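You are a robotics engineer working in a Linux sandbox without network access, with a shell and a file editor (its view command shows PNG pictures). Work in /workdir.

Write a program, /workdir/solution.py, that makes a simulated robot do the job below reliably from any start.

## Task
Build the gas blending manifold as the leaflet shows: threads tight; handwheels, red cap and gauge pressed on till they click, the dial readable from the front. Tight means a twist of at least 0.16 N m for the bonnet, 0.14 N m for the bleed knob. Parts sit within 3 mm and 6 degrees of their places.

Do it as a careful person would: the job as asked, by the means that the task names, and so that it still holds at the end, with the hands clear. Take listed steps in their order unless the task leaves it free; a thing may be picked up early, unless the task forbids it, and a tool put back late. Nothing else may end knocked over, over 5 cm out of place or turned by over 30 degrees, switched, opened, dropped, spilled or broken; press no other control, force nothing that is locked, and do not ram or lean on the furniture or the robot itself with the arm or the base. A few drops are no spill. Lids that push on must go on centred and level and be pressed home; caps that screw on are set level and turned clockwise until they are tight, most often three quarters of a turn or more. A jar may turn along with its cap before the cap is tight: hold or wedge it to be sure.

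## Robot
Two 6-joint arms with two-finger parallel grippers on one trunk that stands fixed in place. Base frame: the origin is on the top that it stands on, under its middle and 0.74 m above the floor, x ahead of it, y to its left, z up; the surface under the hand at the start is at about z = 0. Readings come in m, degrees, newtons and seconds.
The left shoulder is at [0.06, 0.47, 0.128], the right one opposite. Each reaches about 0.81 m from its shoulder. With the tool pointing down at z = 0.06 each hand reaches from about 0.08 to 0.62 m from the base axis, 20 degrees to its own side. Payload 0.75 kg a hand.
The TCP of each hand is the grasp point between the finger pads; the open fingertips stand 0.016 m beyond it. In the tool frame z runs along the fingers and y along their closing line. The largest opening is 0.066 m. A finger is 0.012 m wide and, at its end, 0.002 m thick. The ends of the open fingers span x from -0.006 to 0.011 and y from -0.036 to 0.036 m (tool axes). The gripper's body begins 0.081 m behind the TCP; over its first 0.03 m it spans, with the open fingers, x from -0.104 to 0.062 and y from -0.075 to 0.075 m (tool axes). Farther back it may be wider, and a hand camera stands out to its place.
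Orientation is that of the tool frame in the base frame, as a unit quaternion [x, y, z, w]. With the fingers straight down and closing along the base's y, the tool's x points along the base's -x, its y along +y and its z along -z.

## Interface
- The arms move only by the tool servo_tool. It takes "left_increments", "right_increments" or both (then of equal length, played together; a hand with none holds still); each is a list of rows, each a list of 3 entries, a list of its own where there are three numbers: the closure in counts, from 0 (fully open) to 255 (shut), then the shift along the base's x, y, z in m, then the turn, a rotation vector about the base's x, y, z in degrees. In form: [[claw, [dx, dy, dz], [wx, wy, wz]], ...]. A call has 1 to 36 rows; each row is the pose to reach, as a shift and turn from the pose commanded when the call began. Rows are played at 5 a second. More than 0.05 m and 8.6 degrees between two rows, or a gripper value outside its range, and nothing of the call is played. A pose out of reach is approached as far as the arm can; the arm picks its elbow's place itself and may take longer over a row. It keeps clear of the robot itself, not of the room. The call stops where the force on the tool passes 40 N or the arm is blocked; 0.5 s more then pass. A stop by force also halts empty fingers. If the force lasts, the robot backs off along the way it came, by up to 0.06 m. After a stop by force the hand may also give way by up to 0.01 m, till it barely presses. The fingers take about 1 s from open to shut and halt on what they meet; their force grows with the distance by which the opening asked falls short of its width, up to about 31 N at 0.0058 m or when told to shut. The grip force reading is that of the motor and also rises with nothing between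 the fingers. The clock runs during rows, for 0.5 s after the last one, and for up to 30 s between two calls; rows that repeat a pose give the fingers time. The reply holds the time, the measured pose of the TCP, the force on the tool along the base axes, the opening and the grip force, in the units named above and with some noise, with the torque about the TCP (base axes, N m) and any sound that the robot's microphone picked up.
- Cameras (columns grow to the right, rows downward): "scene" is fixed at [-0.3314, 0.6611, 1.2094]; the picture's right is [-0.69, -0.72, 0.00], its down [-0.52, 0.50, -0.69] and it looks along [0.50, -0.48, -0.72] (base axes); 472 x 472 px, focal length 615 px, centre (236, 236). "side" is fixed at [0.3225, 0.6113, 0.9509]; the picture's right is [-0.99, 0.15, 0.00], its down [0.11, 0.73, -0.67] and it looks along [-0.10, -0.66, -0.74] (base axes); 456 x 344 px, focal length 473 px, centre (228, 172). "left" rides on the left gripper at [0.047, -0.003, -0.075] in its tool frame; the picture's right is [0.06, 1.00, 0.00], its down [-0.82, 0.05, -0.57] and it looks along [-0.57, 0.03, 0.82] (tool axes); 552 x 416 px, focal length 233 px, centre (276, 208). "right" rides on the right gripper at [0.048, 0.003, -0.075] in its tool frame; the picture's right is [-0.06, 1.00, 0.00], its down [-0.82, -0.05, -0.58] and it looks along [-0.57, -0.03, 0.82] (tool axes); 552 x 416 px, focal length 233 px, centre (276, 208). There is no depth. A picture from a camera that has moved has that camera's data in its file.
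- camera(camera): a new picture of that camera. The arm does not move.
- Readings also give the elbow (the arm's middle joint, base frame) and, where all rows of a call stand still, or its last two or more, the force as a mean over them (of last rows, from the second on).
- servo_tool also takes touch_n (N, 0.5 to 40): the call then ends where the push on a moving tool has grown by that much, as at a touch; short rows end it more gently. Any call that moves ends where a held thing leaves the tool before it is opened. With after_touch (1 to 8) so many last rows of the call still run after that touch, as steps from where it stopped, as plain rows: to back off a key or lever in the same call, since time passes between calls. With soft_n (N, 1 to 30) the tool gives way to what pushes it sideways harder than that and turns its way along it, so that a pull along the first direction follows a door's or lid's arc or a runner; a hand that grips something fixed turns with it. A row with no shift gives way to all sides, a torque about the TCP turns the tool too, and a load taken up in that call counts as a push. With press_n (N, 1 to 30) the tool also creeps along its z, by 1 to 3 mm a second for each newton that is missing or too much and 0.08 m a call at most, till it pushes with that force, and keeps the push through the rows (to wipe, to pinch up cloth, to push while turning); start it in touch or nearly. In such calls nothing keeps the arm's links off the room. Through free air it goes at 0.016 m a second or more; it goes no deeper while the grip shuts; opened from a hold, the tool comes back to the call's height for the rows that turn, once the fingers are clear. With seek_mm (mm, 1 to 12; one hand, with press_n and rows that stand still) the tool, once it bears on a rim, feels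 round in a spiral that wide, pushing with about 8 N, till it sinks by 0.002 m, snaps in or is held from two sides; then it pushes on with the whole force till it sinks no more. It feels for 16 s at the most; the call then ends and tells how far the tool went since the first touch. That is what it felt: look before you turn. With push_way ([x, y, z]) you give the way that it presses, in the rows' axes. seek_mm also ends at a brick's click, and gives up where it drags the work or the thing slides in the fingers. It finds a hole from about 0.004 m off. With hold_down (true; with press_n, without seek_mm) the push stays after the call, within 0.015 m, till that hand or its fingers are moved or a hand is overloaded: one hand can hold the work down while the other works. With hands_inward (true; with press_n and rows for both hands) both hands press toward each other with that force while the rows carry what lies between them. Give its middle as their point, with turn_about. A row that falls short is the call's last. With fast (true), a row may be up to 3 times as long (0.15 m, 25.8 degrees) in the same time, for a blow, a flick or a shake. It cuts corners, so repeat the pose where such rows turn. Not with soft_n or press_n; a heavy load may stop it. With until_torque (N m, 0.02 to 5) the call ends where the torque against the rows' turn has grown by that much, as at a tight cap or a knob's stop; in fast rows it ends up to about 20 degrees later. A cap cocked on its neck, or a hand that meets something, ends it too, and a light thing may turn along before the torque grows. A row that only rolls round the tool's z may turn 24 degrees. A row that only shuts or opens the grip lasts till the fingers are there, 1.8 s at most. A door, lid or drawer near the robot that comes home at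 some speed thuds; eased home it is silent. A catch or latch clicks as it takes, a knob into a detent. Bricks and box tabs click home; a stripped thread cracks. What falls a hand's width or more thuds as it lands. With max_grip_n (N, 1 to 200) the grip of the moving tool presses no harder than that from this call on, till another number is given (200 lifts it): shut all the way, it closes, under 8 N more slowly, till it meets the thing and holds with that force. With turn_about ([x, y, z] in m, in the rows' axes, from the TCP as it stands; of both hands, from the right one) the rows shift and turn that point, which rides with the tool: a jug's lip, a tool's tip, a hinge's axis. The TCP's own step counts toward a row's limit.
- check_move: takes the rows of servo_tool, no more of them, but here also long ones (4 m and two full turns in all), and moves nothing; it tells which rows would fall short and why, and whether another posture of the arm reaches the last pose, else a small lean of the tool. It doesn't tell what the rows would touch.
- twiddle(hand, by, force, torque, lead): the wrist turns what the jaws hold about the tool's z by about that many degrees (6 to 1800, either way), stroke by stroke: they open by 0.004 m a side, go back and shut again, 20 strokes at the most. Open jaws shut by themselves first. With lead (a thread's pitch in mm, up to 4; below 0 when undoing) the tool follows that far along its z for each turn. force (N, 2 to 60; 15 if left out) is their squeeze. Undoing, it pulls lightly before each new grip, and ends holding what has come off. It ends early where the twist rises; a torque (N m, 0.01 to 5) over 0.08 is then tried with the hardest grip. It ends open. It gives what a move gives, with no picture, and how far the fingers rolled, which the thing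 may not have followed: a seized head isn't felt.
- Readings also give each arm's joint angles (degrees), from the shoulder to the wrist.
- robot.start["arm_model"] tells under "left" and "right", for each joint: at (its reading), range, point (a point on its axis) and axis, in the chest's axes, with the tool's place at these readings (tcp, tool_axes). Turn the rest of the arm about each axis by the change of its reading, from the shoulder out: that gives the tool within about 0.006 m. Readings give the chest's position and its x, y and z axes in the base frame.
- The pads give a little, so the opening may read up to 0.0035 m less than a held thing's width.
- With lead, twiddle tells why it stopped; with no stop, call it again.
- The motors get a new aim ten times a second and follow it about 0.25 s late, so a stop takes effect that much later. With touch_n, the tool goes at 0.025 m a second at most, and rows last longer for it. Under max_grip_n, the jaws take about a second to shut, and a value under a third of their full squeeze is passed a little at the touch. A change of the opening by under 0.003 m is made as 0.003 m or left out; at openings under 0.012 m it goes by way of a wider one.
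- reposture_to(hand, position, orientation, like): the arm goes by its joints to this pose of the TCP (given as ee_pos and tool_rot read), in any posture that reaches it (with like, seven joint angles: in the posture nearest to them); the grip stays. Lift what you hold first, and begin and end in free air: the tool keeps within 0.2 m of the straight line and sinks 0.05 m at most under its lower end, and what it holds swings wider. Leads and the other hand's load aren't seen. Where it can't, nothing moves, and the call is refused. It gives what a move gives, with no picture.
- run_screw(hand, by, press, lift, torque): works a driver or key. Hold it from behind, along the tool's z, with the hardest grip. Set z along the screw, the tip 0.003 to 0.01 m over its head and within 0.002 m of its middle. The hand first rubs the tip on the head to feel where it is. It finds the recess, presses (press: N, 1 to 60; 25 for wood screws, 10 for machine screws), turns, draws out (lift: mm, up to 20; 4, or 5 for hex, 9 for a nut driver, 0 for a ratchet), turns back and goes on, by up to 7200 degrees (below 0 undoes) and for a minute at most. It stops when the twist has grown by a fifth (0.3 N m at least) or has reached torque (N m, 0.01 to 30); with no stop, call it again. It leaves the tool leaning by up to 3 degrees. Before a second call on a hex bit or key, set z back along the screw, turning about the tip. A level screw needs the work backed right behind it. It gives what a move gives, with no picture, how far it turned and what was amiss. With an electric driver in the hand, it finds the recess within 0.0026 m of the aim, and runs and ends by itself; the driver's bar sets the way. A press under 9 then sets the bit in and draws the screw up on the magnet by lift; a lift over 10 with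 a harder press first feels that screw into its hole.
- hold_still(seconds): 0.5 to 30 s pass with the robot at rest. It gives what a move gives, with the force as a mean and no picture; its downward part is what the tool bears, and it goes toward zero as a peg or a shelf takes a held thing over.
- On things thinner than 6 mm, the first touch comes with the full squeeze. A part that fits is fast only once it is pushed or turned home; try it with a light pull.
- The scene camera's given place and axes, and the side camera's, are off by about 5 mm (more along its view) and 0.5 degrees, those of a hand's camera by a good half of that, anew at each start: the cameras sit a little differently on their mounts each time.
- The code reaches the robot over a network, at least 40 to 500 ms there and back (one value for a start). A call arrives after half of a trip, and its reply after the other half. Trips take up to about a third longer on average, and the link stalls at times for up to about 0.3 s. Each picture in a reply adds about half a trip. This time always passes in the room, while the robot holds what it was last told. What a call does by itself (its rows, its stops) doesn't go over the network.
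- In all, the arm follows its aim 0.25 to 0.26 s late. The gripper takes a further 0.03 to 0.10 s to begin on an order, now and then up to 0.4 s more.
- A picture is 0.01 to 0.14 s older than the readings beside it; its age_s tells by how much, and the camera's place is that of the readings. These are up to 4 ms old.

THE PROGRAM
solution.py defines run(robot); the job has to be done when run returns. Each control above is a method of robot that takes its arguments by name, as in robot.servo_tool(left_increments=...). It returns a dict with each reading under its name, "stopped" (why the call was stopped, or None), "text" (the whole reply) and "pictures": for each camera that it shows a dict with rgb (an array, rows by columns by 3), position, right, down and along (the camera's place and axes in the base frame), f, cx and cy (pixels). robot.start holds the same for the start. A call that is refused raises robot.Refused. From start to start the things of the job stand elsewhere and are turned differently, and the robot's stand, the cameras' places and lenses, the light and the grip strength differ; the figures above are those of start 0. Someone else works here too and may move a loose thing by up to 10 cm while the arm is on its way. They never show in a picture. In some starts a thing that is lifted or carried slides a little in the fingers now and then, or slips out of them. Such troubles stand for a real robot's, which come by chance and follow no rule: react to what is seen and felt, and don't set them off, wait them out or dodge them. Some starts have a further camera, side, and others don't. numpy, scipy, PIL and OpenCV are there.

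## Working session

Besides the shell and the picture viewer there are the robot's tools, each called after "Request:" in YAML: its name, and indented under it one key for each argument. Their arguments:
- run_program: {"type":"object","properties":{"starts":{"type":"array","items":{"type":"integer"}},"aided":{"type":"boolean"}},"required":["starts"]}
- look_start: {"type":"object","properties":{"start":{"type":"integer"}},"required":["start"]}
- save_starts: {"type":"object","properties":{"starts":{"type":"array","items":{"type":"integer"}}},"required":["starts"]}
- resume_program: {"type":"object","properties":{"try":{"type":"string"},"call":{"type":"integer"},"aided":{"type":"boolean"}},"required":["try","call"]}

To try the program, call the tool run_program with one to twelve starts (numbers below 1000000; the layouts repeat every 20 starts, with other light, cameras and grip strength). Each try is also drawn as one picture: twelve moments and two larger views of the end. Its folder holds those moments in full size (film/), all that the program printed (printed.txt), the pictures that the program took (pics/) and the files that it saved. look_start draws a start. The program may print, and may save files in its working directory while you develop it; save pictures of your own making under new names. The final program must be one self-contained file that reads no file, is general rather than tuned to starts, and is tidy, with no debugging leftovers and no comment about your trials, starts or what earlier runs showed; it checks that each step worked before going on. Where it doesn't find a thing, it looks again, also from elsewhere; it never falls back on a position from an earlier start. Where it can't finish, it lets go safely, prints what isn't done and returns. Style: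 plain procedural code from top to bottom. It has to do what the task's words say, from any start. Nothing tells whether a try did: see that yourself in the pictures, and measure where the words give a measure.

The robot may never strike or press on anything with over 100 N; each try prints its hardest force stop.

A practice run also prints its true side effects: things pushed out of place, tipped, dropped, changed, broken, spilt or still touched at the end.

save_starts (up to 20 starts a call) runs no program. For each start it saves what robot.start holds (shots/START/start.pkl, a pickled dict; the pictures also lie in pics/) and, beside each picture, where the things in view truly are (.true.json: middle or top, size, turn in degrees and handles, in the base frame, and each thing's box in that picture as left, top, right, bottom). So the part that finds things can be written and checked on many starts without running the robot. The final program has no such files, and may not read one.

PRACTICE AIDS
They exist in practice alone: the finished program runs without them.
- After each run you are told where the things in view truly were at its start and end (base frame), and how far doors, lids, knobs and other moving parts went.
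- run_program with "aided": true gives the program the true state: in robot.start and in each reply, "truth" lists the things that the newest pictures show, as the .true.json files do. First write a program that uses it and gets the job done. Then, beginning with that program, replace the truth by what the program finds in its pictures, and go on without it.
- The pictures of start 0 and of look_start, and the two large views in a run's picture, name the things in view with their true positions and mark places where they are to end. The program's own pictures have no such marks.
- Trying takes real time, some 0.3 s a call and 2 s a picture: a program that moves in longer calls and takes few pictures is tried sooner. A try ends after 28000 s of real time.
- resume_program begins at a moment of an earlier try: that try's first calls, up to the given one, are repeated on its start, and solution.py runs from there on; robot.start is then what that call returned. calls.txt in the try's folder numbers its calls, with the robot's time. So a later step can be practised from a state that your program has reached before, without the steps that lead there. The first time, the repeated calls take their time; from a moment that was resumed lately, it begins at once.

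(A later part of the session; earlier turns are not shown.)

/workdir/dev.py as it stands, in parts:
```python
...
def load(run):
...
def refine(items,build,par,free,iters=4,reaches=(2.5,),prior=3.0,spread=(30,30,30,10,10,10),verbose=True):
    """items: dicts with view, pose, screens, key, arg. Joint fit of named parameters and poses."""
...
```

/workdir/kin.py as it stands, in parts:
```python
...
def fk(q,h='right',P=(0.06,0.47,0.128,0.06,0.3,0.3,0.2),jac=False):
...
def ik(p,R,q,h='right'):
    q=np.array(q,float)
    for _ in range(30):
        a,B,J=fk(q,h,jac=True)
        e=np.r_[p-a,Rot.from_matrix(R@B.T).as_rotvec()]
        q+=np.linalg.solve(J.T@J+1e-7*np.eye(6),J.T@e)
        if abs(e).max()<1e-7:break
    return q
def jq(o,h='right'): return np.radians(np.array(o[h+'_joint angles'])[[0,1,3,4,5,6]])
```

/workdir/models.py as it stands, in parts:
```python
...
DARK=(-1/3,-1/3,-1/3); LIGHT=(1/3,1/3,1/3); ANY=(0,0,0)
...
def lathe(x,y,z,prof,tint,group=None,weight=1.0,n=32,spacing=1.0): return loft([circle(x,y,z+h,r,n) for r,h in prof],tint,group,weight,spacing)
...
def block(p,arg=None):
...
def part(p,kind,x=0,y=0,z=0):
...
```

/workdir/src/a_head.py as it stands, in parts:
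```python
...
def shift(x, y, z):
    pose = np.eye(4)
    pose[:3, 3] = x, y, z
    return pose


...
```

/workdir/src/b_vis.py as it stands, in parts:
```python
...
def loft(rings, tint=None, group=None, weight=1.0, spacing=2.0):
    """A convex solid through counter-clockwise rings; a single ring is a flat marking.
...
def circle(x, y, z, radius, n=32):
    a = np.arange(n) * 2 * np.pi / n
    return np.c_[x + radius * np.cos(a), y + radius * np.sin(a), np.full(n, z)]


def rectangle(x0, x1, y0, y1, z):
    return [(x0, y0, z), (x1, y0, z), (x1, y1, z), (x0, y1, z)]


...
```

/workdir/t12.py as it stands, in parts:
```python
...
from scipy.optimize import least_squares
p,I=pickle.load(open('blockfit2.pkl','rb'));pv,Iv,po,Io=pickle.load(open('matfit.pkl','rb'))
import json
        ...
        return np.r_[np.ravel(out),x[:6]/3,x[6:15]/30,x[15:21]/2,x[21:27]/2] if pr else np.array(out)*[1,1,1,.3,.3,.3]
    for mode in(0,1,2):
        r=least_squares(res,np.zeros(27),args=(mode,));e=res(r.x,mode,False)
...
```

```bash
cd /workdir && cat > t14.py <<'EOF'
from models import *
from kin import fk,ik,jq
L=pickle.load(open(f'runs/004_start0/log.pkl','rb'))
X=[];F=[];JJ=[];P=[]
for n,k,o in L:
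    if n=='servo_tool' and 'cmd' in o and 'right_increments' in k:
        q=jq(o)
        q=ik(np.array(o['right_ee_pos']),Rotation.from_quat(o['right_tool_rot']).as_matrix(),q);p,R,J=fk(q,jac=True)
        qc=ik(o['cmd'][0],Rotation.from_quat(o['cmd'][1]).as_matrix(),q)
        F.append(np.r_[o['right_contact_force'],o['right_moment']]);X.append(np.degrees(qc-q));JJ.append(J);P.append(p)
X,F,JJ,P=map(np.array,(X,F,JJ,P))
for i in range(0,len(X),4): print(i,P[i]*1000,X[i],F[i],JJ[i].T@F[i])
print(L[5][2]['text'])
EOF
python t14.py
```

```text
0 [ 329.  -222.7  132.4] [ 0.21  0.8  -0.54 -0.01  0.07  0.33] [ 1.    0.5   3.7  -0.13  0.04  0.03] [-0.08 -1.23 -1.26 -0.13 -0.1  -0.03]
4 [ 328.6 -222.8  131.3] [ 0.18  0.7  -0.63 -0.01  0.1   0.29] [ 0.    0.4   2.4  -0.09  0.07  0.06] [ 0.17 -0.76 -0.65  0.02  0.06 -0.06]
8 [ 328.5 -222.8  130. ] [-0.05  0.8  -1.03 -0.    0.23  0.07] [-2.3  -2.5   0.7  -0.08  0.02  0.03] [-0.07 -0.19  0.86 -0.11  0.75 -0.03]
12 [ 331.7 -222.8  127.8] [-0.13  0.57 -1.19  0.02  0.29 -0.14] [-5.   -4.1  -2.    0.   -0.02  0.  ] [0.12 0.72 2.45 0.05 1.27 0.  ]
16 [ 336.4 -222.4  128.2] [-0.1   0.56 -1.09  0.01  0.37 -0.1 ] [-4.7  -4.5  -1.6   0.12 -0.18 -0.02] [-0.1   0.38  2.15 -0.06  1.09  0.02]
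20 [ 335.7 -221.5  128.1] [ 0.14  0.01 -0.39  0.01  0.22  0.25] [ 3.5   1.9   1.5  -0.1   0.04  0.01] [-0.34 -0.46 -1.47 -0.23 -0.68 -0.01]
24 [ 331.1 -222.1  124.5] [ 0.17 -0.41 -0.58 -0.05  0.26  0.19] [ 4.5   4.1  -0.8  -0.08  0.05  0.04] [ 0.04  0.36 -1.49 -0.04 -1.13 -0.04]
28 [ 327.3 -222.   124.5] [ 0.14 -0.5  -0.47  0.03  0.16  0.13] [ 6.7   6.3  -0.3  -0.1   0.14  0.03] [ 0.05  0.25 -2.48  0.02 -1.67 -0.03]
32 [ 323.1 -222.1  125.2] [ 0.18 -0.37 -0.5  -0.06  0.14  0.2 ] [ 6.8   5.3   0.   -0.15  0.13  0.01] [-0.28  0.17 -2.36 -0.17 -1.52 -0.01]
36 [ 319.9 -221.9  124. ] [ 0.2  -0.62 -0.42  0.02  0.24  0.3 ] [ 6.3   5.4   0.1  -0.13  0.16 -0.01] [-0.17  0.14 -2.3  -0.07 -1.45  0.01]
40 [ 319.9 -222.   124.4] [-0.18 -0.02 -1.11 -0.07  0.4  -0.05] [-1.3  -2.   -2.8  -0.02 -0.07 -0.01] [-0.21  0.98  1.44 -0.16  0.42  0.01]
44 [ 324.1 -222.3  127.7] [-0.16  0.55 -1.17  0.01  0.46 -0.16] [-4.4  -4.   -2.4   0.15 -0.17 -0.02] [0.01 0.64 2.21 0.02 0.96 0.02]
48 [ 326.2 -221.7  128.5] [ 0.01  0.76 -1.28  0.01  0.36  0.01] [-5.2  -5.3  -1.1   0.04 -0.1   0.02] [-0.1   0.3   2.4  -0.11  1.38 -0.02]
52 [ 327.  -218.4  128.6] [ 0.22  0.79 -1.31 -0.08  0.43  0.24] [-4.8  -3.5  -0.7   0.1  -0.12  0.02] [ 0.29  0.1   1.78  0.12  1.02 -0.02]
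56 [ 326.9 -214.1  128.5] [ 0.12  0.72 -1.24  0.    0.36  0.24] [-3.2  -3.8  -0.9   0.02 -0.05  0.03] [-0.17  0.28  1.66 -0.13  0.94 -0.03]
60 [ 327.8 -214.7  128.5] [-0.16  0.18 -0.54  0.    0.19 -0.16] [ 2.    2.8   1.4  -0.01  0.09  0.01] [ 0.25 -0.44 -1.32  0.17 -0.6  -0.01]
64 [ 328.1 -218.4  126.2] [-0.16 -0.23 -0.47  0.02  0.21 -0.17] [ 4.2   4.6  -0.4  -0.05  0.02  0.  ] [ 0.18  0.18 -1.67  0.07 -1.19  0.  ]
68 [ 327.5 -222.1  124.9] [-0.23 -0.42 -0.49 -0.06  0.18 -0.21] [ 6.2   6.1   0.4  -0.09  0.15  0.  ] [ 0.09 -0.   -2.53  0.08 -1.57 -0.  ]
72 [ 328.  -226.3  125.1] [-0.15 -0.45 -0.41 -0.05  0.13 -0.14] [ 5.8   5.5   1.2  -0.17  0.16 -0.01] [ 0.05 -0.23 -2.48  0.02 -1.36  0.01]
76 [ 328.2 -230.6  124.8] [-0.1  -0.46 -0.47 -0.04  0.19 -0.08] [ 6.1   6.2   0.3  -0.11  0.11  0.  ] [ 0.2   0.02 -2.52  0.1  -1.58  0.  ]
80 [ 327.1 -229.4  125. ] [ 0.12  0.03 -1.05 -0.04  0.29  0.24] [-0.1  -1.4  -1.4   0.02 -0.04  0.02] [-0.33  0.46  0.65 -0.2   0.16 -0.02]
84 [ 326.9 -226.1  127.4] [ 0.18  0.49 -1.15 -0.07  0.25  0.32] [-4.   -3.8  -2.6   0.13 -0.16  0.02] [-0.02  0.74  2.16 -0.04  0.89 -0.02]
88 [ 326.9 -223.8  129.8] [ 0.15  0.59 -1.19 -0.07  0.36  0.17] [-3.8  -3.9  -1.8   0.15 -0.11  0.02] [-0.09  0.46  1.93 -0.03  0.9  -0.02]
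92 [ 327.1 -223.2  132.6] [ 0.1   0.33 -1.1  -0.07  0.36  0.12] [-3.8  -4.   -2.7   0.13 -0.15  0.  ] [-0.13  0.76  2.17 -0.08  0.9  -0.  ]
96 [ 326.9 -222.9  135.3] [-0.01  0.1  -1.07  0.03  0.32 -0.02] [-1.6  -1.5  -3.3   0.16 -0.13  0.  ] [-0.    0.98  1.37  0.03  0.23 -0.  ]
100 [ 328.5 -221.5  135.3] [ 0.06  0.29 -0.51 -0.08  0.14  0.08] [ 1.4   1.3   1.8  -0.12  0.11 -0.02] [-0.02 -0.48 -0.9  -0.01 -0.22  0.02]
104 [ 328.6 -221.4  133.5] [ 0.06  0.59 -0.45 -0.1   0.11  0.09] [ 1.    1.5   4.   -0.15  0.14  0.02] [ 0.17 -1.25 -1.45  0.06 -0.15 -0.02]
108 [ 328.9 -221.2  130. ] [ 0.07  0.66 -0.44 -0.1   0.19  0.11] [ 0.7   1.6   2.6  -0.11  0.12  0.02] [ 0.28 -0.79 -1.05  0.13 -0.16 -0.02]
112 [ 329.1 -220.7  126. ] [ 0.04  0.57 -0.34 -0.1   0.17  0.07] [ 0.2   0.9   2.1  -0.15  0.15  0.  ] [ 0.19 -0.56 -0.61  0.09  0.06  0.  ]
116 [ 328.7 -221.2  121.8] [ 0.01  0.63 -0.45 -0.01  0.15  0.01] [ 0.5   0.3   2.5  -0.11  0.12 -0.02] [-0.06 -0.76 -0.72 -0.01  0.05  0.02]
120 [ 327.7 -222.2  121.3] [ 0.    0.29 -0.93  0.01  0.47  0.  ] [-1.8  -1.9  -1.2   0.12 -0.15 -0.02] [-0.08  0.26  0.93 -0.04  0.33  0.02]
124 [ 326.6 -223.2  122.9] [ 0.04  0.17 -1.25 -0.06  0.51  0.06] [-2.3  -2.   -4.    0.1  -0.18  0.  ] [ 0.03  1.27  1.84 -0.03  0.4   0.  ]
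128 [ 326.8 -223.6  124.3] [ 0.1   0.06 -1.22 -0.05  0.44  0.12] [-1.9  -0.8  -3.9   0.13 -0.17  0.03] [ 0.28  1.21  1.46  0.1   0.16 -0.03]
132 [ 327.3 -222.5  127.8] [ 0.04  0.27 -0.79 -0.07  0.11  0.06] [-0.1  -1.2  -0.3  -0.02  0.01  0.  ] [-0.3   0.13  0.37 -0.16  0.2   0.  ]
136 [ 346.6 -223.8  105.1] [-0.05  0.72 -1.39 -0.05  0.26 -0.03] [-4.3  -2.9   0.7  -0.14  0.15  0.  ] [0.23 0.06 1.62 0.1  1.24 0.  ]
140 [ 329.8 -221.4  124.5] [ 0.17 -0.49 -0.48 -0.06  0.4   0.19] [ 7.1   5.7  -0.4   0.06 -0.06  0.03] [-0.2   0.03 -2.67 -0.12 -1.9  -0.03]
144 [ 327.5 -221.8  123.5] [-0.03 -0.4  -0.8  -0.05  0.3  -0.02] [ 1.9   2.2  -2.6   0.04 -0.02  0.02] [ 0.14  0.89 -0.18  0.07 -0.63 -0.02]
t: 6.3
left_ee_pos: [0.3954, 0.471, 0.2038]
left_tool_rot: [0.0, 1.0, 0.001, -0.007]
left_contact_force: [-2.0, -0.3, -1.4]
left_mean force: [-2.29, 0.07, -1.04]
left_moment: [-0.01, -0.13, 0.0]
left_grip_width: 0.066
left_gripper_force: 0.1
left_joint angles: [-0.1, -3.8, 0.0, 99.1, -0.1, 85.6, -0.2]
left_elbow: [0.1, 0.47, 0.4311]
right_ee_pos: [0.3286, -0.2228, 0.1313]
right_tool_rot: [-0.001, 1.0, 0.001, 0.001]
right_contact_force: [0.0, 0.4, 2.4]
right_mean force: [0.34, 0.23, 2.22]
right_moment: [-0.09, 0.07, 0.06]
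right_grip_width: 0.066
right_gripper_force: 0.1
right_joint angles: [42.6, 3.8, 0.0, 104.1, 0.0, 71.9, 42.5]
right_elbow: [0.1181, -0.4159, 0.423]
right joints allow a turn about the tool's z of: [130.0, -210.0]
chest position: [-0.0, 0.0001, 0.1282]
chest axes: [[1.0, 0.0, 0.0], [0.0, 1.0, 0.0], [0.0, 0.0, 1.0]]
```

```bash
cd /workdir && cat >> t14.py <<'EOF'
print('-----')
for name,f in dict(pos=lambda J:np.linalg.pinv(J[:3].T),full=lambda J:np.linalg.pinv(J.T)[:3],d1=lambda J:np.linalg.solve(J@J.T+0.01*np.eye(6),J)[:3],d2=lambda J:np.linalg.solve(J@J.T+0.0025*np.eye(6),J)[:3]).items():
    A=np.vstack([np.c_[-f(J)*x,np.eye(3)] for J,x in zip(JJ,X)]);y=F[:,:3].ravel()
    c=np.linalg.lstsq(A,y,rcond=None)[0];print(name,c[:6]*57.3,c[6:],(A@c-y).std())
A=np.c_[X,np.ones(len(X))];c=np.linalg.lstsq(A,F,rcond=None)[0];print(c.T,(A@c-F).std(0));print(JJ[0]);print(np.linalg.pinv(JJ[0].T))
EOF
python t14.py | sed -n '/-----/,$p'
```

```text
-----
pos [ 36.85  93.54 438.63  54.09 282.1   -0.  ] [7.45 6.84 3.47] 1.3757282183343917
full [   17.92   122.58   122.19 -2464.49    32.45     9.46] [6.33 5.91 3.47] 1.0498063947926077
d1 [ 14.65 144.69 168.69 304.89  40.82  16.7 ] [6.5  6.03 3.52] 1.0546039165762342
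d2 [   15.89   128.48   133.75 -1213.68    34.6     12.29] [6.38 5.95 3.49] 1.0488294601694412
[[-4.48 -4.8   6.87  0.72  2.09  5.08  6.04]
 [-3.52 -4.24  6.58 -1.5   1.92  2.5   5.73]
 [-2.57  2.53  5.45 -0.8  -0.83  2.1   3.68]
 [ 0.33  0.   -0.12  0.06  0.34 -0.26 -0.19]
 [-0.24 -0.01  0.13 -0.24 -0.39  0.16  0.19]
 [ 0.02 -0.   -0.02  0.05 -0.03  0.05  0.  ]] [1.17 1.11 0.73 0.06 0.06 0.02]
[[-0.25  0.   -0.21 -0.13 -0.15  0.  ]
 [ 0.27  0.   -0.2   0.14 -0.14 -0.  ]
 [ 0.   -0.37 -0.29  0.   -0.    0.  ]
 [ 0.   -0.68 -0.68  0.7  -0.68  0.  ]
 [ 0.    0.74  0.74  0.64  0.74  0.  ]
 [ 1.    0.    0.   -0.3   0.   -1.  ]]
[[-1.86  2.3  -2.93  0.01  0.63 -1.86]
 [ 2.02  2.11 -2.69 -0.01  0.58  2.03]
 [ 0.   -1.   -2.23 -0.    3.23  0.  ]
 [-0.4  -0.42  0.54  0.78 -0.8  -0.64]
 [-0.37  0.46 -0.59  0.71  0.87 -0.59]
 [-0.    0.   -0.    0.01  0.   -1.  ]]
```

```bash
cd /workdir && cat > t15.py <<'EOF'
from models import *
import models
p,I=pickle.load(open('blockfit2.pkl','rb'))
def blk(p,arg=None):
    q=dict(p,px2=p['px'],py2=p['py'],nx=0,vx=0,bx0=p['bx'],vc=1.0,blc=1.0);return block(q)
free='px py pz pz0 bx by bz lx0 lx1 lw lwa vr vz blr blz nr nz nr2 nh'.split()
p.update(vy=-15,ly=-15,bly=102,oy=143,gy=-139,vz=59,blz=58.5)
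p=refine(I,blk,p,free,iters=6,reaches=(3,3,2.5,2.5,2,2),verbose=False)
pickle.dump((p,I),open('blockfit3.pkl','wb'))
pv,Iv,po,Io=pickle.load(open('matfit.pkl','rb'))
def part2(p,kind,x=0,y=0,z=0):
    g=(kind,x,y)
    if kind=='seat': return [lathe(x,y,z,[(p['seat_r'],0),(p['seat_r'],p['seat_h']-0.5),(p['seat_r']-0.5,p['seat_h'])],BRASS)]
    if kind=='stem': return [lathe(x,y,z,[(p['stem_r'],p['fl1']),(p['stem_r'],p['stem_h'])],ANY,g,0.5),lathe(x,y,z,[(p['fl_r'],p['fl0']),(p['fl_r'],p['fl1'])],ANY,g,0.5)]
    if kind=='packing': return [lathe(x,y,z,[(p['pack_r'],p['pack0']),(p['pack_r'],p['pack1']-0.6),(p['pack_r']-0.6,p['pack1'])],ANY,g,0.5),loft([circle(x,y,z+p['pack1']+0.05,p['pack_in'])],DARK,weight=0.5,spacing=1.)]
    if kind=='bonnet': return [lathe(x,y,z,[(p['bon_r'],0),(p['bon_r'],p['bon_h']-p['bon_c']),(p['bon_r']-0.3*p['bon_c'],p['bon_h']-0.3*p['bon_c']),(p['bon_r']-p['bon_c'],p['bon_h'])],ANY,g,0.5),loft([circle(x,y,z+p['bon_h']+0.05,p['bon_hole'])],DARK,spacing=1.)]
    return part(p,kind,x,y,z)
def mat2(p,which):
    my=p['my'] if which=='valve' else p['my2']
    S=[loft([rectangle(-p['mx1'],p['mx1'],-my,my,p['mzt'])],(-0.6,0,1),weight=0.7)];z=8
    if which=='valve':
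        for y in(-55,0,55):
            S+=part2(p,'seat',-72,y,z)+part2(p,'stem',-14,y,z)+part2(p,'packing',46,y,z)
            S+=[lathe(-72,y,z,[(10,0),(10,5)],None)]
        S+=part2(p,'knob',92,35,z)+part2(p,'cap',92,-35,z)
    else:
        for y,c in((62,'orange'),(0,'black'),(-62,'green')): S+=part2(p,'bonnet',-72,y,z)+part2(p,c,-8,y,z)
        S+=part2(p,'gauge',66,0,z)
    return S
for i in Iv+Io: i['pose']=i['pose']@shift(2,0,-1)
for d in(pv,po):
    d.update(mx1=115,mzt=8)
pv.update(fl0=4.5,fl1=8,stem_h=33,pack0=9,pack1=14,knob0=10,knob1=22,cap_h=18.5)
pv=refine(Iv,mat2,pv,'mx1 my seat_r seat_h stem_r fl_r fl0 fl1 pack_r pack0 pack_in knob_r knob0 knob1 neck_r cap_r cap_h lip_r pack1 stem_h lip_h'.split(),iters=8,reaches=(4,4,3,3,2.5,2.5,2,2),verbose=False)
po=refine(Io,mat2,po,'mx1 my2 bon_r bon_h bon_c bon_hole wh_r wh_c wh_d wh_h ga_r ga0 ga1 ga_n ga_d'.split(),iters=8,reaches=(4,4,3,3,2.5,2.5,2,2),verbose=False)
pickle.dump((pv,Iv,po,Io),open('matfit2.pkl','wb'))
EOF
python t15.py; sed -i "s/blockfit2.pkl/blockfit3.pkl/; s/matfit.pkl/matfit2.pkl/; s/for mode in(0,1,2)/for mode in(2,)/" t12.py; python t12.py
```

```text
{'px': (47.66, 0.02), 'py': (167.29, 0.06), 'pz': (10.93, 0.08), 'pz0': (6.62, 0.26), 'bx': (20.94, 0.02), 'by': (160.75, 0.05), 'bz': (47.2, 0.07), 'lx0': (-42.84, 0.02), 'lx1': (-26.93, 0.01), 'lw': (26.01, 0.02), 'lwa': (25.83, 0.02), 'vr': (9.91, 0.01), 'vz': (58.78, 0.07), 'blr': (4.86, 0.02), 'blz': (58.41, 0.09), 'nr': (8.52, 0.04), 'nz': (52.06, 0.21), 'nr2': (4.63, 0.07), 'nh': (1.78, 0.03)}
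{'mx1': (114.8, 0.03), 'my': (84.75, 0.03), 'seat_r': (5.72, 0.02), 'seat_h': (19.67, 0.08), 'stem_r': (4.35, 0.03), 'fl_r': (6.9, 0.03), 'fl0': (4.56, 0.1), 'fl1': (8.61, 0.14), 'pack_r': (7.67, 0.02), 'pack0': (10.21, 0.08), 'pack_in': (4.98, 0.02), 'knob_r': (11.78, 0.03), 'knob0': (10.57, 0.12), 'knob1': (22.03, 0.09), 'neck_r': (7.08, 0.05), 'cap_r': (7.63, 0.03), 'cap_h': (18.84, 0.07), 'lip_r': (7.86, 0.04), 'pack1': (14.31, 0.05), 'stem_h': (31.99, 0.1), 'lip_h': (7.43, 0.3)}
{'mx1': (115.03, 0.04), 'my2': (94.94, 0.04), 'bon_r': (13.46, 0.02), 'bon_h': (34.87, 0.1), 'bon_c': (4.05, 0.12), 'bon_hole': (5.11, 0.02), 'wh_r': (19.7, 0.04), 'wh_c': (3.45, 0.11), 'wh_d': (8.97, 0.01), 'wh_h': (20.89, 0.07), 'ga_r': (24.67, 0.02), 'ga0': (25.63, 0.08), 'ga1': (45.47, 0.06), 'ga_n': (7.81, 0.21), 'ga_d': (22.05, 0.02)}
0 2 26 rms [0.25 0.24 0.48 0.13 0.2  0.03] dq [-0.19 -0.03  0.02  0.85  0.54 -1.5 ] obj  [ 0.    0.11 -0.01 -0.23  0.55  0.  ] [-1.32  0.18  0.04 -0.05 -0.03 -0.67]
1 2 18 rms [0.14 0.3  0.51 0.14 0.17 0.03] dq [-1.29  0.23 -0.4   4.4   2.58  1.82] obj  [ 0.    0.2  -0.08  0.19  0.13 -0.  ] [-1.39 -0.19  0.23 -0.17 -0.09  0.81]
2 2 18 rms [0.28 0.26 0.69 0.21 0.19 0.06] dq [ 0.01  0.07 -0.38  0.92 -1.19  1.7 ] obj  [-0.    0.29 -0.35 -0.54  0.37  0.  ] [-1.38 -0.11  0.58 -0.22  0.09  0.76]
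5 2 18 rms [0.2  0.18 0.75 0.11 0.16 0.06] dq [ 0.51 -0.22  0.24 -1.57 -0.69 -1.58] obj  [-0.    0.06 -0.17 -0.26  0.13 -0.  ] [-1.15  0.07  0.1   0.05 -0.   -0.7 ]
9 2 15 rms [0.44 0.31 0.76 0.19 0.26 0.09] dq [ 0.83 -0.42  0.3  -2.72 -1.05  0.74] obj  [-0.   -0.33  0.02  0.81  0.36 -0.  ] [-0.54  0.1  -0.58 -0.08 -0.24  0.33]
10 2 18 rms [0.36 0.24 0.96 0.14 0.21 0.08] dq [ 0.84 -0.09 -0.12 -2.79 -0.22  0.55] obj  [-0.    0.01 -0.08 -0.5  -0.13  0.  ] [-0.96 -0.13  0.4  -0.15  0.04  0.25]
13 2 18 rms [0.2  0.16 0.8  0.1  0.16 0.06] dq [ 0.1   0.07 -0.03 -0.72  0.58 -0.24] obj  [ 0.    0.12 -0.13 -0.15 -0.01  0.  ] [-1.09 -0.11 -0.12 -0.13 -0.21 -0.11]
```

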